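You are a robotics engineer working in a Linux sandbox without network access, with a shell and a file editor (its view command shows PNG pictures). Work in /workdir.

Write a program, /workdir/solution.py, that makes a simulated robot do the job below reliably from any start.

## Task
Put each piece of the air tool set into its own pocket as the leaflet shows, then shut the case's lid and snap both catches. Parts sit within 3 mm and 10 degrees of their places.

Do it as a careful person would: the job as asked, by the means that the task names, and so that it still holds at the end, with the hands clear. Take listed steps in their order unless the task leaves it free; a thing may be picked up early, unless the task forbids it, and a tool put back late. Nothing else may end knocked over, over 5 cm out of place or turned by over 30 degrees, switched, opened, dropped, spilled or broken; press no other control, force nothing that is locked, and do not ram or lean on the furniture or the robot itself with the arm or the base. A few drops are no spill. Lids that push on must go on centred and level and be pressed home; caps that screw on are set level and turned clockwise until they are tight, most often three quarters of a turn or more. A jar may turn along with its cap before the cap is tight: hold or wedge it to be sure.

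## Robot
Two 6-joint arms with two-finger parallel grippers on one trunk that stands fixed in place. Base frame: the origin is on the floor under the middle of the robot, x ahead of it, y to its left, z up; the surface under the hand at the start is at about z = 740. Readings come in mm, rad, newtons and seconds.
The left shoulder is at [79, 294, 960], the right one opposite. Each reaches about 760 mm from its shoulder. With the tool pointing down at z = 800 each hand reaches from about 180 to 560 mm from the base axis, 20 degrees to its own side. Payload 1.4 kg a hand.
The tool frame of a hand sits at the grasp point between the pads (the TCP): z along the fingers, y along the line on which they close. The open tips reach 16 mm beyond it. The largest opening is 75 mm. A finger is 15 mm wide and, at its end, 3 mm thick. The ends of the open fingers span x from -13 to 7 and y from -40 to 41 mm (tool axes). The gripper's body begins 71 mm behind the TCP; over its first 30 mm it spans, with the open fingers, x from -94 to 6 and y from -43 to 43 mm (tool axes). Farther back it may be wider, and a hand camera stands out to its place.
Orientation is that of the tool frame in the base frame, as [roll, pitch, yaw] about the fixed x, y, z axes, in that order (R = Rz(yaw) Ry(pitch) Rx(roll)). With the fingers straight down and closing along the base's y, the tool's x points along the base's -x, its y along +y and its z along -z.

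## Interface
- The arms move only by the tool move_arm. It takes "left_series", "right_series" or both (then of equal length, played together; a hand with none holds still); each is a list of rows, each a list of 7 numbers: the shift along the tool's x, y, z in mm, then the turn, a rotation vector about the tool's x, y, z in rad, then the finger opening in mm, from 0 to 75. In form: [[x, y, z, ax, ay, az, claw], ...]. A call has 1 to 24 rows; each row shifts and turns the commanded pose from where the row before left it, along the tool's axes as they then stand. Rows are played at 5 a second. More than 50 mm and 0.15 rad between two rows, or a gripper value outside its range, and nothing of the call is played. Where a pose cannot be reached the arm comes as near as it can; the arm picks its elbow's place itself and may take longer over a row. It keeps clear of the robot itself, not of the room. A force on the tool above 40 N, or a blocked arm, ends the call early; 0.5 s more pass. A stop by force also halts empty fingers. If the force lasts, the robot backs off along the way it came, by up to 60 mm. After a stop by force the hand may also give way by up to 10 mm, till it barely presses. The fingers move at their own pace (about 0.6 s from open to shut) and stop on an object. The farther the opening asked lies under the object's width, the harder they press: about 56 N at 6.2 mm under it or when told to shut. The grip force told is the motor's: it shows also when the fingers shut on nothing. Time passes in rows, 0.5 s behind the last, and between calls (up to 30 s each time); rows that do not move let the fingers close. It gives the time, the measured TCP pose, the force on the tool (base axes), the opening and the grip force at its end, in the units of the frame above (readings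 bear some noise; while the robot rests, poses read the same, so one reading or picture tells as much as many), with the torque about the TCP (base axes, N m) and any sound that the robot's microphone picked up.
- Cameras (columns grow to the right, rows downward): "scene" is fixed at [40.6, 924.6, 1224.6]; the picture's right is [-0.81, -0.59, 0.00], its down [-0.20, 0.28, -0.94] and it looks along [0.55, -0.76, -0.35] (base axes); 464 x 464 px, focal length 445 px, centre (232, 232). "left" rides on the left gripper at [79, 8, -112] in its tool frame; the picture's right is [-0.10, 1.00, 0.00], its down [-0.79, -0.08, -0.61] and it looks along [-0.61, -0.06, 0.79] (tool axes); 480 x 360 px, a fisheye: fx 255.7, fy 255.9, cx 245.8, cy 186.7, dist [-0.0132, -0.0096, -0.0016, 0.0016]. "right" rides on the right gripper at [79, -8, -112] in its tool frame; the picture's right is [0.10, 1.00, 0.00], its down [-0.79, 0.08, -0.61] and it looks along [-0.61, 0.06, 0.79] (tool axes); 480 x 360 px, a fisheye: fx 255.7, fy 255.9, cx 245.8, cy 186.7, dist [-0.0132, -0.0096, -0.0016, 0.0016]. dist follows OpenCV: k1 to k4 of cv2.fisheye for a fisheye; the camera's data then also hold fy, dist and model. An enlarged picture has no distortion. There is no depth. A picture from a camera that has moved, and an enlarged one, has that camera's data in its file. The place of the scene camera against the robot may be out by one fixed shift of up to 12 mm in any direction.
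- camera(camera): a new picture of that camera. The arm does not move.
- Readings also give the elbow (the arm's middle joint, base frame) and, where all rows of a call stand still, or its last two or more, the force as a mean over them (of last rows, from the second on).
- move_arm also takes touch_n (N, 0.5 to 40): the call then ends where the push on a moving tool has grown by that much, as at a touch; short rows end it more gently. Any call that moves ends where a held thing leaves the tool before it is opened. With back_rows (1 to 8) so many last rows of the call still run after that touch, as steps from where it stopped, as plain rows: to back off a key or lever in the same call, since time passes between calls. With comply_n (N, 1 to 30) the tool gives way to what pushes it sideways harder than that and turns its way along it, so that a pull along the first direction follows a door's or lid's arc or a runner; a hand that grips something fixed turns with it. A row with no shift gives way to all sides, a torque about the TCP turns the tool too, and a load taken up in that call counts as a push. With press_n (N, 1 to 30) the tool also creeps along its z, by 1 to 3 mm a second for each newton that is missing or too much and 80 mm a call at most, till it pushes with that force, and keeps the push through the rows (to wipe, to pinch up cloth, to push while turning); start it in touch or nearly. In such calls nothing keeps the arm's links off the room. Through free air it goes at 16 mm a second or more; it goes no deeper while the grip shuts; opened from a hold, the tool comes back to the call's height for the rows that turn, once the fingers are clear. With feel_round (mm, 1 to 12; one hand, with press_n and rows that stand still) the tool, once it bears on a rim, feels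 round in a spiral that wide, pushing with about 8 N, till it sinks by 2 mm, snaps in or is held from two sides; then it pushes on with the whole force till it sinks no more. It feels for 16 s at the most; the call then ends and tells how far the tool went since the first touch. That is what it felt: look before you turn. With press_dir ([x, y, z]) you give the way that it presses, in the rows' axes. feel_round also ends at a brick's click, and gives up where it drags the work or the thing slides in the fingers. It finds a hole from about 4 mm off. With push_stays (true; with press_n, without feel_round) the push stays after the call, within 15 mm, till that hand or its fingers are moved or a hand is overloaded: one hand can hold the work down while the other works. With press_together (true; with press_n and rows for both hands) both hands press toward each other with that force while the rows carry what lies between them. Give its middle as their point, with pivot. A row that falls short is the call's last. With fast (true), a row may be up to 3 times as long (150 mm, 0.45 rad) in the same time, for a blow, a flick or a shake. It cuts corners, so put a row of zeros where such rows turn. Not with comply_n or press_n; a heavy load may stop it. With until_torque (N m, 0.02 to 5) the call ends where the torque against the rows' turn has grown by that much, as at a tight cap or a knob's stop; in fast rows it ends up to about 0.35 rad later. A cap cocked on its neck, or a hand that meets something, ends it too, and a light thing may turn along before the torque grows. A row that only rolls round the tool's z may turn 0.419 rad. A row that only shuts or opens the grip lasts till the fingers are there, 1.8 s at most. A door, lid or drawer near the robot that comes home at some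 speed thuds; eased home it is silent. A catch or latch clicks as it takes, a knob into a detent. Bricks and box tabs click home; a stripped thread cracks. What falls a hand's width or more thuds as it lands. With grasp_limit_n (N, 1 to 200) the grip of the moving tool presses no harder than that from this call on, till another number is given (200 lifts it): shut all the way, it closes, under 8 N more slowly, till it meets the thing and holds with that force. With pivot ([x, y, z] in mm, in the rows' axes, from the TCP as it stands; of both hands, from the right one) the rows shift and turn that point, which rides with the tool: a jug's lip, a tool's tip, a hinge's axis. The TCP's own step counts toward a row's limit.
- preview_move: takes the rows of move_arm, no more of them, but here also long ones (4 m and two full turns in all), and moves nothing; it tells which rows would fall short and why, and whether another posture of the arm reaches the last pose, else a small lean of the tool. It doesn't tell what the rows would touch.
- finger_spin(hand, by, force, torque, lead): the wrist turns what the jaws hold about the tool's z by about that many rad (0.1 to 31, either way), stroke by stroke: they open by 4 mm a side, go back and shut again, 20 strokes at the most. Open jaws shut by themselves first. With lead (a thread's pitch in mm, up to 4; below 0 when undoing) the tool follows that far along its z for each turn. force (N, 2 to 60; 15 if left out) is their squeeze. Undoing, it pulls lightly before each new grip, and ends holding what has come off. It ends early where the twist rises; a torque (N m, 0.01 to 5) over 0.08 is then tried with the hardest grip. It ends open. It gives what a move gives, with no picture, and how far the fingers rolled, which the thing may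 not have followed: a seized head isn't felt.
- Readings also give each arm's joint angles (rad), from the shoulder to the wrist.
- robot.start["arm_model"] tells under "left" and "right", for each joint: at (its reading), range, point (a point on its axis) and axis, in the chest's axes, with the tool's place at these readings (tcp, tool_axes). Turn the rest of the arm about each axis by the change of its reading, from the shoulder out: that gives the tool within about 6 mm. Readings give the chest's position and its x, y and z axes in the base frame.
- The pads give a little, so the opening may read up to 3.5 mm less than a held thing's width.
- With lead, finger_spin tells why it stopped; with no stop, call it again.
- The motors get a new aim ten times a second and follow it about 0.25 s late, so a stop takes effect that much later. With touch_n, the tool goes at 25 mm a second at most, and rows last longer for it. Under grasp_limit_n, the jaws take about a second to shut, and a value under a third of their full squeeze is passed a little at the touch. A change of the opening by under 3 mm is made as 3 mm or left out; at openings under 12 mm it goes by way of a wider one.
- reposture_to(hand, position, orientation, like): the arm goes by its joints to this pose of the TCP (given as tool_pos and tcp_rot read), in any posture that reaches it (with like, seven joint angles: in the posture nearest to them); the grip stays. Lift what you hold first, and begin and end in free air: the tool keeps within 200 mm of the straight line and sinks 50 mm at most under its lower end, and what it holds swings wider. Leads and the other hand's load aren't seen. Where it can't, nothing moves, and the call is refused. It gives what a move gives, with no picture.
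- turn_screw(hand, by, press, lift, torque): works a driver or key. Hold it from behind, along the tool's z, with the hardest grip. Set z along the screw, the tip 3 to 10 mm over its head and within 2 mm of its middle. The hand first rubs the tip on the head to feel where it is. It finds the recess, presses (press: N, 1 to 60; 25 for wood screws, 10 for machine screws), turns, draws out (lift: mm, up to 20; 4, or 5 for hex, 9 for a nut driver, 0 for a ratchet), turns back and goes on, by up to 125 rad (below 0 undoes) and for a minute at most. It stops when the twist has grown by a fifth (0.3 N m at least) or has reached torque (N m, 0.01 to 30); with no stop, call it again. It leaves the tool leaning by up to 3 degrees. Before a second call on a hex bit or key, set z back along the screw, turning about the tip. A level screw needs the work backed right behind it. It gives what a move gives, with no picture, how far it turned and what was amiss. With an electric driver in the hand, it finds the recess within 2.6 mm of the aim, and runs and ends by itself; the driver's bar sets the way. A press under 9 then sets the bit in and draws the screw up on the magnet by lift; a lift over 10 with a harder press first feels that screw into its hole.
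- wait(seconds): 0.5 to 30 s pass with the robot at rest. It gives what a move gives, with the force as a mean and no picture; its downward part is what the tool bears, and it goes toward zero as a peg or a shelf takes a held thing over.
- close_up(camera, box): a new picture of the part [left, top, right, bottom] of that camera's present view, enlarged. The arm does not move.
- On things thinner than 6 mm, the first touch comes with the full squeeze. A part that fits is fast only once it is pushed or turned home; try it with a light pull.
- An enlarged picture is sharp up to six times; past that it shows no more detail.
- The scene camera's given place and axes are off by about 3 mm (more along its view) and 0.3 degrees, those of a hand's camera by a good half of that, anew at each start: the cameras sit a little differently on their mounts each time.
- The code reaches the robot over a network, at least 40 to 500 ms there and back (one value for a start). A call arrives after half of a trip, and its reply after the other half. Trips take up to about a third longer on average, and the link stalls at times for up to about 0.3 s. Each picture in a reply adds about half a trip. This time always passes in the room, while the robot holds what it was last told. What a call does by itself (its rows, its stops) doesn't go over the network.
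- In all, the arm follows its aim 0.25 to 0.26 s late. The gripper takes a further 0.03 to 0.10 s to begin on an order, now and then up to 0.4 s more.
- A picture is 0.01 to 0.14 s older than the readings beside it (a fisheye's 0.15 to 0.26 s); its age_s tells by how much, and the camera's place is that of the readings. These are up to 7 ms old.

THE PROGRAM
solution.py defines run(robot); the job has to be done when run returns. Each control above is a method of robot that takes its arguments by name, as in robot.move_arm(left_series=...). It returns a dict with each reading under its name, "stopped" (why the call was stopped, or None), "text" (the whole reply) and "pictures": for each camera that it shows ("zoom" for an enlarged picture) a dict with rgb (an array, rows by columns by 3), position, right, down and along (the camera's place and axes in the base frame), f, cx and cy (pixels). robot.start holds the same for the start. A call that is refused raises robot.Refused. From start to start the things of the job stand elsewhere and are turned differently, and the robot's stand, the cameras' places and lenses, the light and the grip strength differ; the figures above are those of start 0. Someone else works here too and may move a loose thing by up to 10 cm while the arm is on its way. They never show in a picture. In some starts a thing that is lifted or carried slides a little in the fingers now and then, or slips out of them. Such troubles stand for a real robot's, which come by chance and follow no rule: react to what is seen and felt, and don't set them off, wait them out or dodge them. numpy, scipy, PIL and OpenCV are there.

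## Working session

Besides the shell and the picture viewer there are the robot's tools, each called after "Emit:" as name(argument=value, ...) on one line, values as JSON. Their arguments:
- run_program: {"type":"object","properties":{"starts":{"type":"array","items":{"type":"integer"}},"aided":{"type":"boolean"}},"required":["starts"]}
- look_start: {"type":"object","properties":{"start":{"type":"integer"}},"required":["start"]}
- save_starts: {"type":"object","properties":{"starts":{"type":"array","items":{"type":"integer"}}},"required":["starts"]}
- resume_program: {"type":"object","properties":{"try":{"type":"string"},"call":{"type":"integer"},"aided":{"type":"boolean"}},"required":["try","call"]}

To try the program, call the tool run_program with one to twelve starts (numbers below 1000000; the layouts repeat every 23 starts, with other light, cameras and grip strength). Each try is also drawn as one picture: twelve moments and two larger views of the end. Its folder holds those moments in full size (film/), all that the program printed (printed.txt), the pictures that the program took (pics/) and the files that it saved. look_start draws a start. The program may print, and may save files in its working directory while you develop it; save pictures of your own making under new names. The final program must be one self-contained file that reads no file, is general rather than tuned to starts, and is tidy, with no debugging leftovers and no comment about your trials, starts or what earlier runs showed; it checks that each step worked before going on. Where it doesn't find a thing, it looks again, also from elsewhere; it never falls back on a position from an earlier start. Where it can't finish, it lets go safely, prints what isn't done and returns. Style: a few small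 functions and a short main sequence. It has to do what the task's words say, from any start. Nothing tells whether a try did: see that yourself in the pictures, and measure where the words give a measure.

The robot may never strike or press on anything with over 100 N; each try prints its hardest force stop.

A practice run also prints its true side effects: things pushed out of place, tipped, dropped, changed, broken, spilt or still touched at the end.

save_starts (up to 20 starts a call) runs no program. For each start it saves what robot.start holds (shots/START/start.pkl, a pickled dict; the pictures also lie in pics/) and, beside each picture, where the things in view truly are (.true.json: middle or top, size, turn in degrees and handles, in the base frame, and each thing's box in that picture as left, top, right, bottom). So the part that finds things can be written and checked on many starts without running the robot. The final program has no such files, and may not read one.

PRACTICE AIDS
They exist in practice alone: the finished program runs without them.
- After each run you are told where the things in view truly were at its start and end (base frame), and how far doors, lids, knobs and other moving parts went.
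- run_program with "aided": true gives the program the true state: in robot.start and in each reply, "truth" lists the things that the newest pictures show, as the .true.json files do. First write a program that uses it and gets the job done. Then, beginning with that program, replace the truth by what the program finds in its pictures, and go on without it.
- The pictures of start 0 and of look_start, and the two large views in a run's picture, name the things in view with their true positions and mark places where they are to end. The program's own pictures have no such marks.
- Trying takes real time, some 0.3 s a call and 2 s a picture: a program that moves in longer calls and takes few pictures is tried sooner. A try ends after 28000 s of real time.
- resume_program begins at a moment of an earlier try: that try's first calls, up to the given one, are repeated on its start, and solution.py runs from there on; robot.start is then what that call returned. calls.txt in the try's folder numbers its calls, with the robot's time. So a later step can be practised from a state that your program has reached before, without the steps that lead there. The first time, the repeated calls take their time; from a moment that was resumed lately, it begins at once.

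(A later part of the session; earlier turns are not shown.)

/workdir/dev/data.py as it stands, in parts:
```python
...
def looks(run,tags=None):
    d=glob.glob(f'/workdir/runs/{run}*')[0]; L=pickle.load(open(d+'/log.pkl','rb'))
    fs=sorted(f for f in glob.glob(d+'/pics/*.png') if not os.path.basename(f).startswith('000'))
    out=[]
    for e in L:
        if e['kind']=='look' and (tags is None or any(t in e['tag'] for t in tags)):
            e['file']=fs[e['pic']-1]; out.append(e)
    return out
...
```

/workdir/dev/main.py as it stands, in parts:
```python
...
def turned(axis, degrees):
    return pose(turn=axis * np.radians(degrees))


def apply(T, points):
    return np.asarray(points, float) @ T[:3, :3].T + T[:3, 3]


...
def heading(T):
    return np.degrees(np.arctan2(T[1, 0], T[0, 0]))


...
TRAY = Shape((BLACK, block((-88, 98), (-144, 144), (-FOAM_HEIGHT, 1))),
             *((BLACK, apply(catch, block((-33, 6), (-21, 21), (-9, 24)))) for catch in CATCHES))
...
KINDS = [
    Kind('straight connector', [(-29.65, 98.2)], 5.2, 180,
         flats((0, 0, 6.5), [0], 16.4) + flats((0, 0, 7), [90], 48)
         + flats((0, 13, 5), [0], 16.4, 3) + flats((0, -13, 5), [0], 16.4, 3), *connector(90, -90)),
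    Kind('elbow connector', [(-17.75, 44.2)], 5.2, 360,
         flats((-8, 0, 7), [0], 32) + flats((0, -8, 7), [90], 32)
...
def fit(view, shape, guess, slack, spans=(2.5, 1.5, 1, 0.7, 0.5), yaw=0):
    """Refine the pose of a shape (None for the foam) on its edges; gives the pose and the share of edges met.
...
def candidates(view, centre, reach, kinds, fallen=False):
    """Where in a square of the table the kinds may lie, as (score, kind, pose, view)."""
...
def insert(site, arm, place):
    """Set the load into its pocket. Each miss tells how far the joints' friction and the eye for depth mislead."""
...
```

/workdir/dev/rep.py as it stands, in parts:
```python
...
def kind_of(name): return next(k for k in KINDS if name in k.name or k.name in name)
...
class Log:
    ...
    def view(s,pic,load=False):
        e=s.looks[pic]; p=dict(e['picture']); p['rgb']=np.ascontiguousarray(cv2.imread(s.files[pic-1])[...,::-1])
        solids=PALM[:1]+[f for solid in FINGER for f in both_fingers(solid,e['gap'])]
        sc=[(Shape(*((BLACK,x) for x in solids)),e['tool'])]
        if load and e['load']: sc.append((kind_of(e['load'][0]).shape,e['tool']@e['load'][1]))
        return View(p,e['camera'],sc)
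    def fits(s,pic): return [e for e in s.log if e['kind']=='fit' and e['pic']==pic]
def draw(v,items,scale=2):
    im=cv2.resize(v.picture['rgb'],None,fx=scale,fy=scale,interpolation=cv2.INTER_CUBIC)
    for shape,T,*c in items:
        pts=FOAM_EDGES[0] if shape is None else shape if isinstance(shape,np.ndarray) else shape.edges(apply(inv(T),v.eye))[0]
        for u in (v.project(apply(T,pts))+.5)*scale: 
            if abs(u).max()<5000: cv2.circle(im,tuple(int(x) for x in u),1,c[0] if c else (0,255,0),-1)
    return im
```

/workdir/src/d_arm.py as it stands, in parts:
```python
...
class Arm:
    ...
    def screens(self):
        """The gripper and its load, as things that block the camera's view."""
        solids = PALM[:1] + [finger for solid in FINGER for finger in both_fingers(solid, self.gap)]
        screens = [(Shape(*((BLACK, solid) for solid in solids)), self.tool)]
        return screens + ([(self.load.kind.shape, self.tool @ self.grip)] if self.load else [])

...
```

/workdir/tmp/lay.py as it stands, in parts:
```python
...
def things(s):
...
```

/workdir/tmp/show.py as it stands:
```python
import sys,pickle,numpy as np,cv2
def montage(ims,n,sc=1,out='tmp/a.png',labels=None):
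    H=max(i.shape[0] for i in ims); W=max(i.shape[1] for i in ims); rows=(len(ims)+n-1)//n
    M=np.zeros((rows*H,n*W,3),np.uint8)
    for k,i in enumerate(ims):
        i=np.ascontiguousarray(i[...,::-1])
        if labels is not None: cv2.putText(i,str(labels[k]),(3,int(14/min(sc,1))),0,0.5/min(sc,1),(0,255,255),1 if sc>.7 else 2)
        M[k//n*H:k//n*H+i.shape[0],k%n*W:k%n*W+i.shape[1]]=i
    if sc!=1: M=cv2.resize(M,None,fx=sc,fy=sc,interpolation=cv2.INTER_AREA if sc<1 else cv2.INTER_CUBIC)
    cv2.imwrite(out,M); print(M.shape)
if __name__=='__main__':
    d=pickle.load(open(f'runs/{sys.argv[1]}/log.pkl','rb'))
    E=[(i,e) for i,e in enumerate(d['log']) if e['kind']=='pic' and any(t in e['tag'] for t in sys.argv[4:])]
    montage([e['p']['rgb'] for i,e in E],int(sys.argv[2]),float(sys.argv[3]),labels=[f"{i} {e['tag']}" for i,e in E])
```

Emit:
run_program(starts=[2,4,5], aided=true)

```text
start 2: the program ran to its end; ended at 526 s after 236 calls; force stops 0; side effects: kit lid is still touched; picture: runs/024_start2/film.png
truly, at the start (base frame, mm): blow gun middle [603.0, 461.0, 751.0], turned 141.0 degrees; dial gauge middle [568.0, -377.0, 752.0], turned 159.0 degrees; thread tape roll middle [324.0, -355.0, 749.0], turned -89.0 degrees; tire chuck middle [466.0, 396.0, 749.0], turned -103.0 degrees; quick coupler middle [380.0, -245.0, 762.0], turned 111.0 degrees; hex reducer middle [484.0, -181.0, 755.0], turned 173.0 degrees; quick coupler middle [299.0, -193.0, 762.0], turned 98.0 degrees; hex reducer middle [633.0, -204.0, 755.0], turned 2.0 degrees; steel nipple middle [711.0, 31.0, 760.0], turned 146.0 degrees; steel nipple middle [394.0, -154.0, 760.0], turned -4.0 degrees; steel nipple middle [327.0, -139.0, 760.0],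 turned 19.0 degrees; tee connector middle [297.0, 154.0, 748.0], turned -61.0 degrees; elbow connector middle [485.0, 242.0, 748.0], turned 23.0 degrees; straight connector middle [374.0, 312.0, 748.0], turned -39.0 degrees; left case catch middle [346.0, 135.0, 757.0], turned to 60.0 degrees (shut 0.0, open 60.0); air tool case middle [452.0, 50.0, 752.0], turned -90.0 degrees
truly, at the end (base frame, mm): blow gun middle [483.0, 112.0, 766.0], turned -90.0 degrees; dial gauge middle [568.0, -377.0, 752.0], turned 159.0 degrees; thread tape roll middle [324.0, -355.0, 749.0], turned -89.0 degrees; tire chuck middle [389.0, 121.0, 768.0], turned -89.0 degrees; quick coupler middle [380.0, -245.0, 762.0], turned 111.0 degrees; hex reducer middle [484.0, -181.0, 755.0], turned 173.0 degrees; quick coupler middle [299.0, -193.0, 762.0], turned 98.0 degrees; hex reducer middle [633.0, -204.0, 755.0], turned 2.0 degrees; steel nipple middle [711.0, 31.0, 760.0], turned 146.0 degrees; steel nipple middle [429.0, 16.0, 774.0], turned 31.0 degrees; steel nipple middle [391.0, 15.0, 774.0], turned -29.0 degrees; tee connector middle [472.0, 90.0, 767.0], turned -90.0 degrees; elbow connector middle [429.0, 86.0, 767.0], turned -90.0 degrees; straight connector middle [422.0, 148.0, 768.0], turned -91.0 degrees; clear case lid middle [466.0, 49.0, 821.0], turned to 19.6 degrees (shut 0.0, open 108.0); right case catch middle [346.0, -37.0, 757.0], turned to 60.0 degrees (shut 0.0, open 60.0)
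truly, parts that move: left case catch turns from 0 (shut) to 60 (open) degrees: 60 at the start, 60 to 60 on the way, 60 at the end; right case catch turns from 0 (shut) to 60 (open) degrees: 60 at the start, 60 to 60 on the way, 60 at the end; clear case lid turns from 0 (shut) to 108 (open) degrees: 108 at the start, 13.6 to 108 on the way, 19.6 at the end
>> Setback: a part does not lie as it was thought to.
>> Setback: an arm was stopped: a pose is out of reach.
>> Setback: an arm was stopped: a pose is out of reach.
>> Setback: an arm was stopped: a pose is out of reach.
>> Setback: an arm was stopped: a pose is out of reach.
>> Setback: an arm was stopped: a pose is out of reach.
Traceback (most recent call last):
  File "/workdir/dev/hook.py", line 45, in run
    try: fn(Spy(robot))
         ~~^^^^^^^^^^^^
  File "/workdir/dev/main.py", line 1447, in run
    insist(site, pack, kind)
    ~~~~~~^^^^^^^^^^^^^^^^^^
  File "/workdir/dev/main.py", line 1438, in insist
    raise Trouble('too many setbacks')
main.Trouble: too many setbacks

real 456.29 cpu 165.12 calls 236 pics 92

start 4: the program ran to its end; ended at 1184 s after 650 calls; force stops 0; side effects: kit tee on the floor; picture: runs/024_start4/film.png
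truly, at the start (base frame, mm): blow gun middle [560.0, 228.0, 751.0], turned 49.0 degrees; dial gauge middle [601.0, -367.0, 752.0], turned 155.0 degrees; thread tape roll middle [470.0, -383.0, 749.0], turned 88.0 degrees; tire chuck middle [456.0, 168.0, 749.0], turned -94.0 degrees; quick coupler middle [482.0, -496.0, 762.0], turned 143.0 degrees; hex reducer middle [535.0, -239.0, 755.0], turned -163.0 degrees; quick coupler middle [509.0, -326.0, 762.0], turned 123.0 degrees; hex reducer middle [431.0, -521.0, 755.0], turned 118.0 degrees; steel nipple middle [767.0, -345.0, 760.0], turned 16.0 degrees; steel nipple middle [337.0, -252.0, 760.0], turned -84.0 degrees; steel nipple middle [663.0, -253.0, 760.0], turned 88.0 degrees; tee connector middle [352.0, 88.0, 748.0], turned -48.0 degrees; elbow connector middle [481.0, 391.0, 748.0], turned -119.0 degrees; straight connector middle [369.0, 204.0, 748.0], turned -79.0 degrees; left case catch middle [396.0, 35.0, 757.0], turned to 60.0 degrees (shut 0.0, open 60.0); air tool case middle [501.0, -50.0, 752.0], turned -90.0 degrees
truly, at the end (base frame, mm): blow gun middle [560.0, 228.0, 751.0], turned 49.0 degrees; dial gauge middle [601.0, -367.0, 752.0], turned 155.0 degrees; thread tape roll middle [470.0, -383.0, 749.0], turned 88.0 degrees; tire chuck middle [456.0, 168.0, 749.0], turned -94.0 degrees; quick coupler middle [482.0, -496.0, 762.0], turned 143.0 degrees; hex reducer middle [535.0, -239.0, 755.0], turned -163.0 degrees; quick coupler middle [509.0, -326.0, 762.0], turned 123.0 degrees; hex reducer middle [431.0, -521.0, 755.0], turned 118.0 degrees; steel nipple middle [767.0, -345.0, 760.0], turned 16.0 degrees; steel nipple middle [337.0, -252.0, 760.0], turned -84.0 degrees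; steel nipple middle [663.0, -253.0, 760.0], turned 88.0 degrees; tee connector middle [452.0, 359.0, 8.0], turned -158.0 degrees; elbow connector middle [478.0, -13.0, 767.0], turned -90.0 degrees; straight connector middle [474.0, 47.0, 768.0], turned -90.0 degrees; clear case lid middle [650.0, -50.0, 843.0], turned to 108.0 degrees (shut 0.0, open 108.0); air tool case middle [501.0, -51.0, 752.0], turned -90.0 degrees
truly, parts that move: left case catch turns from 0 (shut) to 60 (open) degrees: 60 at the start, 60 to 60 on the way, 60 at the end; right case catch turns from 0 (shut) to 60 (open) degrees: 60 at the start, 60 to 60 on the way, 60 at the end; clear case lid turns from 0 (shut) to 108 (open) degrees: 108 at the start, 13.3 to 108 on the way, 108 at the end
>> Setback: a part does not lie as it was thought to.
>> Setback: the tee connector was not found.
>> Setback: the tee connector was not found.
>> Setback: the tee connector was not found.
>> Setback: the tee connector was not found.
>> Setback: the tee connector was not found.
Traceback (most recent call last):
  File "/workdir/dev/hook.py", line 45, in run
    try: fn(Spy(robot))
         ~~^^^^^^^^^^^^
  File "/workdir/dev/main.py", line 1447, in run
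    insist(site, pack, kind)
    ~~~~~~^^^^^^^^^^^^^^^^^^
  File "/workdir/dev/main.py", line 1438, in insist
    raise Trouble('too many setbacks')
main.Trouble: too many setbacks

real 1009.09 cpu 401.92 calls 650 pics 383

start 5: the program ran to its end; ended at 435 s after 223 calls; force stops 0; side effects: none; picture: runs/024_start5/film.png
truly, at the start (base frame, mm): blow gun middle [647.0, 233.0, 751.0], turned 99.0 degrees; dial gauge middle [627.0, -111.0, 752.0], turned -26.0 degrees; thread tape roll middle [410.0, -495.0, 749.0], turned 144.0 degrees; tire chuck middle [499.0, 287.0, 749.0], turned -119.0 degrees; quick coupler middle [602.0, -297.0, 762.0], turned -11.0 degrees; hex reducer middle [356.0, -283.0, 755.0], turned 112.0 degrees; quick coupler middle [367.0, -187.0, 762.0], turned 10.0 degrees; hex reducer middle [319.0, -231.0, 755.0], turned 144.0 degrees; steel nipple middle [461.0, -334.0, 760.0], turned 72.0 degrees; steel nipple middle [490.0, -192.0, 760.0], turned 116.0 degrees; steel nipple middle [438.0, -378.0, 760.0], turned 150.0 degrees; tee connector middle [412.0, 381.0, 748.0], turned -97.0 degrees; elbow connector middle [406.0, 306.0, 748.0], turned 134.0 degrees; straight connector middle [361.0, 374.0, 748.0], turned 82.0 degrees; left case catch middle [346.0, 85.0, 757.0], turned to 60.0 degrees (shut 0.0, open 60.0); air tool case middle [452.0, 0.0, 752.0], turned -90.0 degrees
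truly, at the end (base frame, mm): blow gun middle [647.0, 233.0, 751.0], turned 99.0 degrees; dial gauge middle [627.0, -111.0, 752.0], turned -26.0 degrees; thread tape roll middle [410.0, -495.0, 749.0], turned 144.0 degrees; tire chuck middle [499.0, 287.0, 749.0], turned -119.0 degrees; quick coupler middle [602.0, -297.0, 762.0], turned -11.0 degrees; hex reducer middle [356.0, -283.0, 755.0], turned 112.0 degrees; quick coupler middle [367.0, -187.0, 762.0], turned 10.0 degrees; hex reducer middle [319.0, -231.0, 755.0], turned 144.0 degrees; steel nipple middle [461.0, -334.0, 760.0], turned 72.0 degrees; steel nipple middle [490.0, -192.0, 760.0], turned 116.0 degrees; steel nipple middle [438.0, -378.0, 760.0], turned 150.0 degrees; tee connector middle [412.0, 381.0, 748.0], turned -97.0 degrees; elbow connector middle [406.0, 306.0, 748.0], turned 134.0 degrees; straight connector middle [361.0, 374.0, 748.0], turned 82.0 degrees; left case catch middle [346.0, 85.0, 757.0], turned to 60.0 degrees (shut 0.0, open 60.0); air tool case middle [452.0, 0.0, 752.0], turned -90.0 degrees
truly, parts that move: left case catch turns from 0 (shut) to 60 (open) degrees: 60 at the start, 60 to 60 on the way, 60 at the end; right case catch turns from 0 (shut) to 60 (open) degrees: 60 at the start, 60 to 60 on the way, 60 at the end; clear case lid turns from 0 (shut) to 108 (open) degrees: 108 at the start, 108 to 108 on the way, 108 at the end
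>> Setback: a part does not lie as it was thought to.
>> Setback: a part does not lie as it was thought to.
>> Setback: a part does not lie as it was thought to.
>> Setback: a part does not lie as it was thought to.
>> Setback: a part does not lie as it was thought to.
>> Setback: a part does not lie as it was thought to.
Traceback (most recent call last):
  File "/workdir/dev/hook.py", line 45, in run
    try: fn(Spy(robot))
         ~~^^^^^^^^^^^^
  File "/workdir/dev/main.py", line 1447, in run
    insist(site, pack, kind)
    ~~~~~~^^^^^^^^^^^^^^^^^^
  File "/workdir/dev/main.py", line 1438, in insist
    raise Trouble('too many setbacks')
main.Trouble: too many setbacks

real 429.76 cpu 204.55 calls 223 pics 141
```

```bash
cd /workdir; cut -c1-190 runs/024_start2/notes.txt | grep -v checkpoint | head -100
```

```text
[69] SURVEY pic 39 () {} missing []
[72]   again pic 40 straight connector (array([ 0.8, -0.1,  0. ]), 0)
[72] PICK straight connector left [373.8 315.4 748.2] z0 -0.09 yaw -38 pitch 0 w 16.40 t 181.40
[79]   load pic 42 met 0.96 n 1 gap 15.60 grip [-0.7 -0.5 -1.6 -0.   0.4 -0.2]
[79]  INSERT yaw -89 pitch 0 q [0.47, 0.74, 1.63, 0.77, 1.56, -1.09] z -4.10
[81]   load pic 43 met 0.95 n 1 gap 15.60 grip [-0.7 -0.5 -1.6 -0.   0.4 -0.2]
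[81]     case met 0.92 miss [ 0.4 -0.8 22.4 -0.1 -0.1 -0. ] z 18.34 znom 18.44 mid [-29.3  97.4  26.6] TRUE [-27.  97.  27.] yaw 0 tilt 0 case [452.0, 
[84]     case met 0.89 miss [-0.7 -0.3 -0.  -0.1 -0.1 -0. ] z -4.12 znom -4.02 mid [-30.4  97.9   4.1] TRUE [-28.  98.   5.] yaw 0 tilt 0 case [452.0, 
[88]   SEATED pic 45 straight connector met 0.86 [-1.  -0.1 -0.9] mid [-29.7  98.2   3.1] TRUE [-28.  98.   3.] yaw -1 tilt 0 case [452.0,
[90]   again pic 46 elbow connector (array([ 0.4, -4. , -0. ]), 0)
[90] PICK elbow connector left [485.2 244.6 748.1] z0 -0.13 yaw 24 pitch 0 w 32 t 212.00
[97]   load pic 48 met 0.94 n 1 gap 31.30 grip [ 0.2 -0.5 -2.1 -0.   1.1  0.8]
[97]  INSERT yaw -88 pitch -1 q [0.57, 0.84, 1.43, 0.85, 1.55, -0.97] z -4.03
[99]   load pic 49 met 0.92 n 1 gap 31.30 grip [ 0.2 -0.5 -2.1 -0.   1.1  0.8]
[99]     case met 0.84 miss [ 0.8  0.6 23.  -0.2  0.1  0.4] z 18.97 znom 18.66 mid [-24.8  36.9  27.2] TRUE [-22.  36.  27.] yaw 0 tilt 1 case [452.0, 
[102]     case met 0.77 miss [-0.   0.1  0.2  0.2 -0.3  0. ] z -3.79 znom -4.10 mid [-25.7  36.3   4.4] TRUE [-23.  36.   5.] yaw 0 tilt 1 case [452.0, 
[106]   SEATED pic 51 elbow connector met 0.94 [0.1 0.2 0.4] mid [-25.7  36.3   3.1] TRUE [-23.  36.   3.] yaw 0 tilt 0 case [452.0, 
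[108]   again pic 52 tee connector (array([-2.8, -2.1,  0.1]), -1)
[108] PICK tee connector left [297.5 155.  748.3] z0 0.00 yaw -60 pitch -28 w 32 t 242.70
[115]   load pic 54 met 0.95 n 1 gap 31.30 grip [-2.4 -0.7  0.4 -1.  -0.6 -2.2]
[115]  INSERT yaw -91 pitch -28 q [0.36, 0.8, 1.51, 0.66, 1.12, -1.2] z -5.20
[117]   load pic 55 met 0.87 n 1 gap 31.30 grip [-2.4 -0.7  0.4 -1.  -0.6 -2.2]
[117]     case met 0.90 miss [ 0.7  2.4 24.   0.3 -0.3  0.3] z 18.76 znom 18.35 mid [18.7 43.5 27. ] TRUE [22. 43. 27.] yaw 0 tilt 0 case [452.0, 50.
[120]     case met 0.85 miss [-0.2 -0.8  0.9  0.2 -0.5 -0.2] z -4.35 znom -4.76 mid [17.8 40.4  3.8] TRUE [21. 40.  4.] yaw -1 tilt 0 case [452.0, 50
[124]   SEATED pic 57 tee connector met 0.92 [-0.2 -1.4 -0.5] mid [18.1 41.3  3.1] TRUE [21. 40.  3.] yaw -1 tilt 0 case [452.0, 50
[126]   again pic 58 tire chuck (array([ 1.1,  1.5, -0.2]), 0)
[126] PICK tire chuck left [464.5 403.4 748.7] z0 -0.29 yaw -101 pitch -15 w 12 t 275.10
[133]   load pic 60 met 0.98 n 1 gap 11.60 grip [-1.4 -0.5  0.8  0.  -1.  -0.1]
[133]  INSERT yaw -89 pitch -16 q [0.66, 0.87, 1.48, 0.97, 1.78, -0.88] z -5.36
[135]   load pic 61 met 0.98 n 1 gap 11.60 grip [-1.4 -0.5  0.8  0.  -1.  -0.1]
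[135]     case met 0.94 miss [ 0.5 -1.4 21.9 -0.3  0.4  0.3] z 16.51 znom 17.22 mid [-61.   71.4  25.5] TRUE [-59.  71.  27.] yaw 0 tilt 10 case [452.0,
[138]     case met 0.95 miss [ 0.3 -1.  -0.8 -0.1 -0.2  0.1] z -6.13 znom -5.41 mid [-61.3  71.7   2.9] TRUE [-59.  71.   4.] yaw 0 tilt 10 case [452.0,
[142]   SEATED pic 63 tire chuck met 0.75 [ 1.  -0.4 -0.1] mid [-61.5  72.7   3. ] TRUE [-61.  72.   4.] yaw 1 tilt 30 case [450.0,
[144]   again pic 64 blow gun (array([ 0.3,  1.1, -0.1]), 1)
[144] PICK blow gun left [598.1 468.7 750.9] z0 -0.08 yaw -37 pitch -28 w 13.60 t 324.30
[151]   load pic 66 met 0.68 n 36 gap 12.90 grip [-2.8 -0.1 -2.4 -0.2 -0.9 -0.8]
[151]  SET DOWN [503.9 427.8] -60.00
[153]   load pic 67 met 0.78 n 1 gap 12.90 grip [-2.8 -0.1 -2.4 -0.2 -0.9 -0.8]
[158]   again pic 68 blow gun (array([0.4, 0.7, 0.1]), 0)
[158] PICK blow gun left [490.4 450.7 751.1] z0 0.28 yaw -74 pitch -15 w 21.70 t 369.50
[165]   load pic 70 met 0.88 n 1 gap 22.40 grip [-0.4  0.1 -0.9  0.3  1.3 -0.4]
[165]  INSERT yaw -14 pitch -16 q [0.32, 0.75, 1.6, 0.52, 1.6, 0.08] z -7.13
[167]   load pic 71 met 0.79 n 1 gap 22.40 grip [-0.4  0.1 -0.9  0.3  1.3 -0.4]
[167]     case met 0.97 miss [-2.9  2.2 19.5  0.3  0.9 -0.3] z 12.36 znom 12.42 mid [27.8 65.5 23.8] TRUE [32. 65. 22.] yaw 0 tilt 1 case [450.0, 49.
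[170]     case met 0.96 miss [-1.5  0.5  0.1  0.4  0.4 -0.1] z -7.04 znom -6.97 mid [29.2 63.7  4.1] TRUE [34. 63.  2.] yaw 0 tilt 1 case [450.0, 49.
[174]   SEATED pic 73 blow gun met 0.65 [-0.3 -0.2  0.1] mid [30.6 63.2  2. ] TRUE [33. 63.  2.] yaw 0 tilt 0 case [450.0, 49.
[177]   again pic 74 steel nipple (array([ 1.4,  2.7, -0. ]), 10)
[177] PICK steel nipple right [ 399.5 -150.   760.5] z0 0.01 yaw 24 pitch -15 w 16.40 t 406.20
[184]   load pic 76 met 0.96 n 1 gap 15.60 grip [-2.9  0.3  0.1  0.1  0.3  0.3]
[184]  INSERT yaw 61 pitch -16 q [0.7, 0.93, 1.27, 0.7, 1.47, -0.36] z -9.40
[186]   load pic 77 met 0.92 n 1 gap 15.60 grip [-2.9  0.3  0.1  0.1  0.3  0.3]
[186]     case met 0.95 miss [ 0.2 -2.3 28.9 -0.1 -0.  -0.9] z 19.53 znom 19.80 mid [-22.6 -33.7  40.1] TRUE [-20. -36.  42.] yaw 121 tilt 1 case [450.0
[189]     case met 0.90 miss [ 0.3 -0.9  7.6 -0.3 -0.1 -0.2] z -1.79 znom -1.53 mid [-23.8 -33.   18.7] TRUE [-21. -35.  21.] yaw 121 tilt 1 case [450.0
[191]   load pic 79 met 0.91 n 1 gap 15.60 grip [-2.   0.2 -1.5  0.1  0.3  0.3]
[191]     case met 0.95 miss [-2.4 -0.4 22.1 -0.   0.6  0. ] z 12.73 znom 11.74 mid [-25.4 -34.8  33.3] TRUE [-22. -36.  34.] yaw 121 tilt 0 case [450.0
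[194]     case met 0.87 miss [ 0.7 -0.4  0.3 -0.1  0.1 -0.2] z -9.05 znom -10.04 mid [-23.9 -32.3  11.5] TRUE [-21. -34.  12.] yaw 121 tilt 0 case [450.0
[198]   SEATED pic 81 steel nipple met 0.62 [ 0.  -0.5 -0.4] mid [-24.6 -32.8  10.5] TRUE [-21. -33.  10.] yaw 121 tilt 0 case [450.0
[200]   again pic 82 steel nipple (array([ 0.6,  1.2, -0.1]), 61)
[200] PICK steel nipple right [ 333.7 -134.5  760.5] z0 -0.04 yaw 50 pitch 0 w 16.40 t 447.20
[207]   load pic 84 met 0.94 n 1 gap 15.60 grip [-2.6  0.4 -1.3  0.7 -0.4  0.1]
[207]  INSERT yaw 1 pitch -1 q [0.7, 1.07, 1.0, 1.07, 1.56, 0.69] z -8.69
[209]   load pic 85 met 0.79 n 1 gap 15.60 grip [-2.6  0.4 -1.3  0.7 -0.4  0.1]
[209]     case met 0.97 miss [ 2.  -0.6 28.5 -0.4 -0.1 -0.5] z 19.83 znom 20.61 mid [-60.6 -33.3  40.4] TRUE [-58. -34.  41.] yaw 60 tilt 1 case [450.0,
[212]     case met 0.89 miss [ 0.3 -0.  -0.8  0.  -0.2 -0.1] z -9.47 znom -8.70 mid [-62.2 -32.8  11.1] TRUE [-59. -34.  12.] yaw 61 tilt 0 case [450.0,
[216]   SEATED pic 87 steel nipple met 0.63 [-0.3 -0.3  0. ] mid [-62.5 -32.8  10.5] TRUE [-59. -34.  10.] yaw 61 tilt 0 case [450.0,
[218] RELOCATE pic 88 right met 0.98 [456.8  54. ] 1.50
[221] SWING right 108.00 15 gap 49.60
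[227]   again pic 90 steel nipple (array([ 8. , 14.3, -0.3]), -10)
[230]   again pic 92 steel nipple None
[230] >> Setback: a part does not lie as it was thought to.
[231] SWING right 15 108.00 gap 50.00
[232]    reply: None ['right hand out of reach, approached as far as the arm can: row 4 (row 4: the arm would meet the other arm; short by 11.0 mm and 0.035 rad)']
[232] >> Setback: an arm was stopped: a pose is out of reach.
[232] SWING right 21.64 108.00 gap 50.00
[233]    reply: None ['right hand out of reach, approached as far as the arm can: row 1 (row 1: the arm would meet the other arm; short by 12.0 mm and 0.035 rad)']
[233] >> Setback: an arm was stopped: a pose is out of reach.
[233] SWING right 21.64 108.00 gap 50.00
[234]    reply: None ['right hand out of reach, approached as far as the arm can: row 1 (row 1: the arm would meet the other arm; short by 12.0 mm and 0.035 rad)']
[234] >> Setback: an arm was stopped: a pose is out of reach.
[234] SWING right 21.64 108.00 gap 50.00
[235]    reply: None ['right hand out of reach, approached as far as the arm can: row 1 (row 1: the arm would meet the other arm; short by 12.0 mm and 0.035 rad)']
[235] >> Setback: an arm was stopped: a pose is out of reach.
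[235] SWING right 21.64 108.00 gap 50.00
[236]    reply: None ['right hand out of reach, approached as far as the arm can: row 1 (row 1: the arm would meet the other arm; short by 12.0 mm and 0.035 rad)']
[236] >> Setback: an arm was stopped: a pose is out of reach.
[236] Traceback (most recent call last):
  File "/workdir/dev/hook.py", line 45, in run
    try: fn(Spy(robot))
         ~~^^^^^^^^^^^^
  File "/workdir/dev/main.py", line 1447, in run
    insist(site, pack, kind)
    ~~~~~~^^^^^^^^^^^^^^^^^^
  File "/workdir/dev/main.py", line 1438, in insist
    raise Trouble('too many setbacks')
main.Trouble: too many setbacks

[236] real 456.29 cpu 165.12 calls 236 pics 92
```

```bash
cd /workdir && cut -c1-190 runs/024_start4/notes.txt | grep -v checkpoint | head -40; echo; cut -c1-190 runs/024_start5/notes.txt | grep -v checkpoint | head -12
```

```text
[69] SURVEY pic 39 () {} missing [('quick coupler', 1)]
[72]   again pic 40 straight connector (array([ 1.1, -2.2, -0.2]), 0)
[72] PICK straight connector left [376.3 202.9 747.9] z0 -0.33 yaw 11 pitch -15 w 48 t 185.70
[79]   load pic 42 met 0.92 n 1 gap 47.00 grip [-0.4 -0.3 -0.9 -0.1 -0.6 -0.2]
[79]  INSERT yaw 0 pitch -14 q [0.55, 0.95, 1.22, 0.76, 1.7, 0.53] z -5.12
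[81]   load pic 43 met 0.95 n 1 gap 47.00 grip [-0.4 -0.3 -0.9 -0.1 -0.6 -0.2]
[81]     case met 0.98 miss [ 2.2 -2.3 25.6 -0.5 -0.3 -0. ] z 20.45 znom 20.37 mid [-27.5  96.   28.7] TRUE [-24.  96.  29.] yaw 0 tilt 0 case [501.0, 
[84]     case met 0.93 miss [-1.1 -0.5  0.3 -0.2  0.  -0. ] z -4.82 znom -4.89 mid [-30.8  97.8   3.4] TRUE [-27.  98.   4.] yaw 0 tilt 1 case [501.0, 
[88]   SEATED pic 45 straight connector met 0.97 [-1.  -0.4 -0.1] mid [-29.7  98.2   3.1] TRUE [-27.  98.   3.] yaw 0 tilt 0 case [501.0, 
[90]   again pic 46 elbow connector (array([-0.8, -0.5, -0.1]), 1)
[90] PICK elbow connector left [486.6 390.9 748.1] z0 -0.22 yaw -29 pitch -28 w 32 t 214.30
[97]   load pic 48 met 0.95 n 1 gap 31.50 grip [-2.9 -0.2 -2.1 -0.7 -0.2 -1. ]
[97]  INSERT yaw -1 pitch -28 q [0.69, 0.95, 1.26, 0.53, 1.86, 0.6] z -2.86
[99]   load pic 49 met 0.94 n 1 gap 31.50 grip [-2.9 -0.2 -2.1 -0.7 -0.2 -1. ]
[99]     case met 0.94 miss [-3.1  3.5 17.3  0.2  0.5 -0.5] z 14.47 znom 14.48 mid [-28.8  39.8  22.8] TRUE [-24.  39.  22.] yaw -1 tilt 0 case [501.0,
[102]     case met 0.94 miss [ 1.9 -0.9  3.4 -0.3 -0.8 -0. ] z 0.56 znom 0.58 mid [-23.9  35.4   8.7] TRUE [-19.  35.   8.] yaw -1 tilt 1 case [501.0,
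[104]   load pic 51 met 0.86 n 1 gap 31.50 grip [-3.3 -0.2 -1.4 -0.7 -0.2 -1. ]
[104]     case met 0.95 miss [ 1.9 -0.9 19.5 -0.  -0.9 -0.1] z 16.63 znom 17.04 mid [-23.9  35.4  24.8] TRUE [-20.  35.  25.] yaw -1 tilt 2 case [501.0,
[107]     case met 0.94 miss [ 3.6 -1.4  3.2 -0.9 -1.2  0.4] z 0.29 znom 0.70 mid [-22.2  34.9   8.5] TRUE [-18.  35.   8.] yaw 0 tilt 2 case [501.0, 
[109]   load pic 53 met 0.93 n 1 gap 31.50 grip [-3.5 -0.2 -1.1 -0.7 -0.2 -1. ]
[109]     case met 0.96 miss [ 4.9 -1.4 18.8 -1.2 -1.2  0.4] z 15.96 znom 16.58 mid [-20.9  35.   24.2] TRUE [-17.  35.  24.] yaw 0 tilt 2 case [501.0, 
[112]     case met 0.95 miss [-0.7 -2.1  3.4 -0.5 -1.  -0.3] z 0.57 znom 1.18 mid [-26.5  34.3   8.7] TRUE [-23.  34.   9.] yaw -1 tilt 2 case [501.0,
[114]   load pic 55 met 0.96 n 1 gap 31.50 grip [-3.9 -0.2 -0.4 -0.7 -0.2 -1. ]
[114]     case met 0.95 miss [-0.2 -1.5 17.3 -0.4 -1.  -0.3] z 14.43 znom 15.44 mid [-26.1  34.8  22.6] TRUE [-23.  34.  23.] yaw -1 tilt 2 case [501.0,
[117]     case met 0.94 miss [-0.4  1.9 -0.2 -0.5 -0.5 -0. ] z -3.06 znom -2.04 mid [-26.2  38.3   5.2] TRUE [-23.  38.   5.] yaw 0 tilt 1 case [501.0, 
[121]   SEATED pic 57 elbow connector met 0.94 [-0.2  1.3 -0.9] mid [-25.7  36.3   3.1] TRUE [-23.  38.   3.] yaw 0 tilt 0 case [501.0, 
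[125]   again pic 58 tee connector (array([-0.6, -1.6,  0.5]), 0)
[125] PICK tee connector right [357.8  88.1 748.6] z0 0.39 yaw 41 pitch -28 w 48 t 277.10
[132]   load pic 60 met 0.94 n 1 gap 47.00 grip [-4.   0.  -2.6 -0.3  0.2 -0.5]
[132]  SET DOWN [294.  -23.1] 60.00
[134]   load pic 61 met 0.93 n 1 gap 47.00 grip [-4.   0.  -2.6 -0.3  0.2 -0.5]
[136]    reply: None ['heard: thud']
[140]   again pic 63 tee connector None
[140] >> Setback: a part does not lie as it was thought to.
[167] SURVEY pic 81 (0,) {'fallen': True} missing [('tee connector', 1), ('quick coupler', 1)]
[193] SURVEY pic 99 (-150,) {'fallen': True} missing [('tee connector', 1)]
[219] SURVEY pic 117 (100,) {'fallen': True} missing [('tee connector', 1)]
[221] RELOCATE pic 118 right met 1.00 [510.1 -52.5] -0.07
[224] SWING right 108.00 15 gap 49.80
[238] SURVEY pic 127 (-200,) {'fallen': True} missing [('tee connector', 1)]

[69] SURVEY pic 39 () {} missing [('steel nipple', 1)]
[73]   again pic 41 straight connector None
[73] >> Setback: a part does not lie as it was thought to.
[99] SURVEY pic 59 (0,) {'fallen': True} missing [('steel nipple', 1)]
[103]   again pic 61 straight connector None
[103] >> Setback: a part does not lie as it was thought to.
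[129] SURVEY pic 79 (0,) {'fallen': True} missing [('steel nipple', 1)]
[133]   again pic 81 straight connector None
[133] >> Setback: a part does not lie as it was thought to.
[159] SURVEY pic 99 (0,) {'fallen': True} missing [('steel nipple', 1)]
[163]   again pic 101 straight connector None
[163] >> Setback: a part does not lie as it was thought to.
```

```bash
cd /workdir && ./py - <<'EOF'
import sys; sys.path.insert(0,'tmp')
from lay import things
print([(s,[t['tilt'] for t in things(s) if 'chuck' in t['name']]) for s in range(23)])
import numpy as np
P=np.array([t['centre'][:2] for s in range(23) for t in things(s) if 'yaw' in t and 'case' not in t['name']])
print(P[(P[:,0]<330)][np.argsort(P[(P[:,0]<330)][:,1])].astype(int).tolist())
print(P.min(0),P.max(0))
EOF
./py - <<'EOF'
from rep import *
L=Log('024_start4'); M=Log('024_start5'); N=Log('024_start2')
montage([L.view(p).picture['rgb'] for p in (61,62,63)]+[M.view(p).picture['rgb'] for p in (40,41)]+[N.view(p).picture['rgb'] for p in (90,91,92)],4,.7)
EOF
```

```text
[(0, [9]), (1, [9]), (2, [9]), (3, [9]), (4, [9]), (5, [9]), (6, [9]), (7, [9]), (8, [9]), (9, [9]), (10, [9]), (11, [9]), (12, [9]), (13, [9]), (14, [9]), (15, [9]), (16, [9]), (17, [9]), (18, [9]), (19, [9]), (20, [9]), (21, [9]), (22, [9])]
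[[255, -507], [307, -481], [276, -434], [306, -413], [309, -378], [324, -355], [307, -352], [243, -343], [315, -336], [275, -323], [324, -298], [325, -298], [312, -278], [324, -266], [312, -264], [295, -235], [319, -231], [322, -196], [299, -193], [260, -189], [299, -186], [327, -139], [320, -94], [247, -77], [251, -60], [296, -40], [301, 4], [288, 20], [263, 51], [260, 56], [313, 79], [294, 104], [247, 104], [295, 128], [314, 140], [297, 154], [262, 162], [296, 170], [293, 181], [309, 181], [322, 234], [310, 255], [305, 332], [308, 339], [310, 354], [276, 378], [270, 466]]
[ 243. -562.] [787. 603.]
(672, 1344, 3)
```

View /workdir/tmp/a.png

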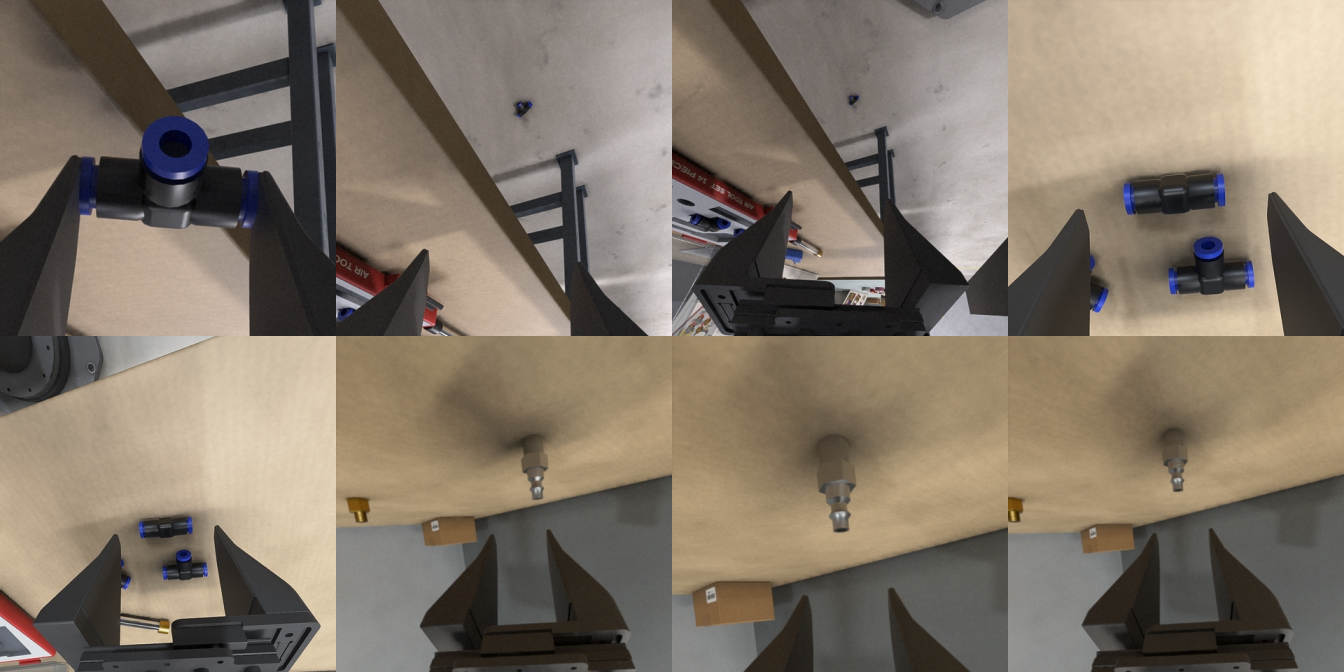

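```bash
cd /workdir && cat > tmp/d1.py <<'EOF'
from rep import *
def ck(L,n):
    site,_=pickle.load(open(L.dir+f'/ck_{n}.pkl','rb'))
    for p in site.loose+site.packed: p.kind=kind_of(p.kind.name)
    return site
if __name__=='__main__':
  for run,n,name,pics in (('024_start5',69,'straight',(40,41)),('024_start2',216,'nipple',(90,91,92))):
    L=Log(run); site=ck(L,n); part=[p for p in site.loose if name in p.kind.name][0]; print(part.middle,heading(part.pose))
    for pic in pics:
        v=L.view(pic); v.screens.append((TRAY,site.case)); print(pic,v.wood,v.eye)
        for s,k,T,_ in candidates(v,part.middle,part.kind.radius+45,KINDS):
            T2,m=fit(v,k.shape,T,(4,4,.2,.3,.3,10)); print('  ',k.name,round(s,2),apply(T,k.shape.middle),round(heading(T)),round(m,2),apply(T2,k.shape.middle))
        print('   logged',[(f['name'][:5],round(f['met'],2)) for f in L.fits(pic)])
EOF
./py tmp/d1.py
```

```text
[372.3 370.8 748.2] -10.115239789937757
40 [201.  181.3 155.7] [293.2 391.6 905.4]
   straight connector 0.52 [433.  375.1 748.2] -10 0.75 [433.4 374.7 748. ]
   elbow connector 0.64 [427.  383.3 748.2] -100 0.75 [427.3 383.5 748.2]
   tee connector 0.68 [425.4 375.8 748.2] -10 0.79 [426.2 375.7 748. ]
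   logged [('strai', np.float32(0.75)), ('elbow', np.float32(0.75)), ('tee c', np.float32(0.79))]
41 [199.8 180.7 155.6] [293.2 391.6 905.4]
   straight connector 0.54 [435.3 374.9 748.2] -10 0.88 [435.1 374.8 748. ]
   elbow connector 0.64 [428.3 383.4 748.2] -100 0.91 [429.1 383.6 748.1]
   tee connector 0.68 [427.8 375.7 748.2] -10 0.94 [428.  375.9 748.1]
   logged [('strai', np.float32(0.88)), ('elbow', np.float32(0.91)), ('tee c', np.float32(0.94))]
[703.7  27.4 760.5] 48.8902990110567
90 [153.6 133.8 103.2] [601.2 128.7 802.3]
   steel nipple 0.32 [710.   43.1 760.5] 30 0.67 [711.6  41.9 760.2]
   logged [('steel', np.float32(0.71)), ('steel', np.float32(0.7))]
91 [157.1 137.2 106.5] [608.9 137.9 820. ]
   steel nipple 0.37 [707.2  41.5 760.5] 50 0.49 [708.2  39.9 760.4]
   logged [('steel', np.float32(0.49))]
92 [156.1 135.8 105.2] [608.9 137.9 820. ]
   steel nipple 0.4 [707.2  41.5 760.5] 10 0.47 [708.3  39.8 760.3]
   logged [('steel', np.float32(0.5))]
```

```bash
cd /workdir && cat > tmp/d2.py <<'EOF'
from d1 import *
L=Log('024_start2'); site=ck(L,216); part=[p for p in site.loose if 'nipple' in p.kind.name][0]; k=part.kind
ims=[]
for pic in (90,91,92):
    v=L.view(pic); print(L.looks[pic]['truth'] and [t for t in L.looks[pic]['truth'] if 'nipple' in t['name']][:1])
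    s,k,T0,_=max(candidates(v,part.middle,70,[k]),key=lambda c:c[0]); best=(None,0)
    for zs in (.2,4):
      for yaw in (0,20,40):
        T,m=fit(v,k.shape,T0@turned(Z,yaw),(6,6,zs,.3,.3,10)); print(pic,zs,yaw,round(m,2),apply(T,k.shape.middle),round(heading(T))%60)
        best=max(best,(T,m),key=lambda e:e[1])
    ims.append(draw(v,[(k.shape,best[0])],2)[100:600,250:750])
montage(ims,3,.9)
EOF
cd tmp && ../py d2.py
```

```text
[{'name': 'steel nipple', 'centre': [711.0, 31.0, 760.0], 'size': [16.0, 19.0, 41.0], 'yaw': 146.0, 'tilt': 0, 'foot_top_z': [740.0, 781.0]}]
90 0.2 0 0.66 [711.6  41.9 760.2] 36
90 0.2 20 0.69 [711.8  41.7 760.1] 39
90 0.2 40 0.72 [711.5  41.6 760.2] 8
90 4 0 0.84 [714.8  39.3 758.4] 45
90 4 20 0.84 [715.   39.1 758.3] 51
90 4 40 0.86 [714.8  39.2 758.3] 1
[{'name': 'steel nipple', 'centre': [711.0, 31.0, 760.0], 'size': [16.0, 19.0, 41.0], 'yaw': 146.0, 'tilt': 0, 'foot_top_z': [740.0, 781.0]}]
91 0.2 0 0.49 [708.2  40.  760.4] 6
91 0.2 20 0.49 [708.5  40.2 760.4] 26
91 0.2 40 0.5 [708.2  39.9 760.4] 5
91 4 0 0.74 [711.6  36.8 757.6] 1
91 4 20 0.68 [712.   36.6 757.4] 33
91 4 40 0.72 [711.6  36.7 757.6] 0
[{'name': 'steel nipple', 'centre': [711.0, 31.0, 760.0], 'size': [16.0, 19.0, 41.0], 'yaw': 146.0, 'tilt': 0, 'foot_top_z': [740.0, 781.0]}]
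92 0.2 0 0.47 [708.3  39.8 760.3] 6
92 0.2 20 0.5 [708.8  40.  760.3] 26
92 0.2 40 0.47 [708.4  39.8 760.3] 5
92 4 0 0.74 [712.9  35.6 757. ] 58
92 4 20 0.72 [713.   35.7 756.9] 34
92 4 40 0.75 [712.9  35.6 757. ] 57
(450, 1350, 3)
```

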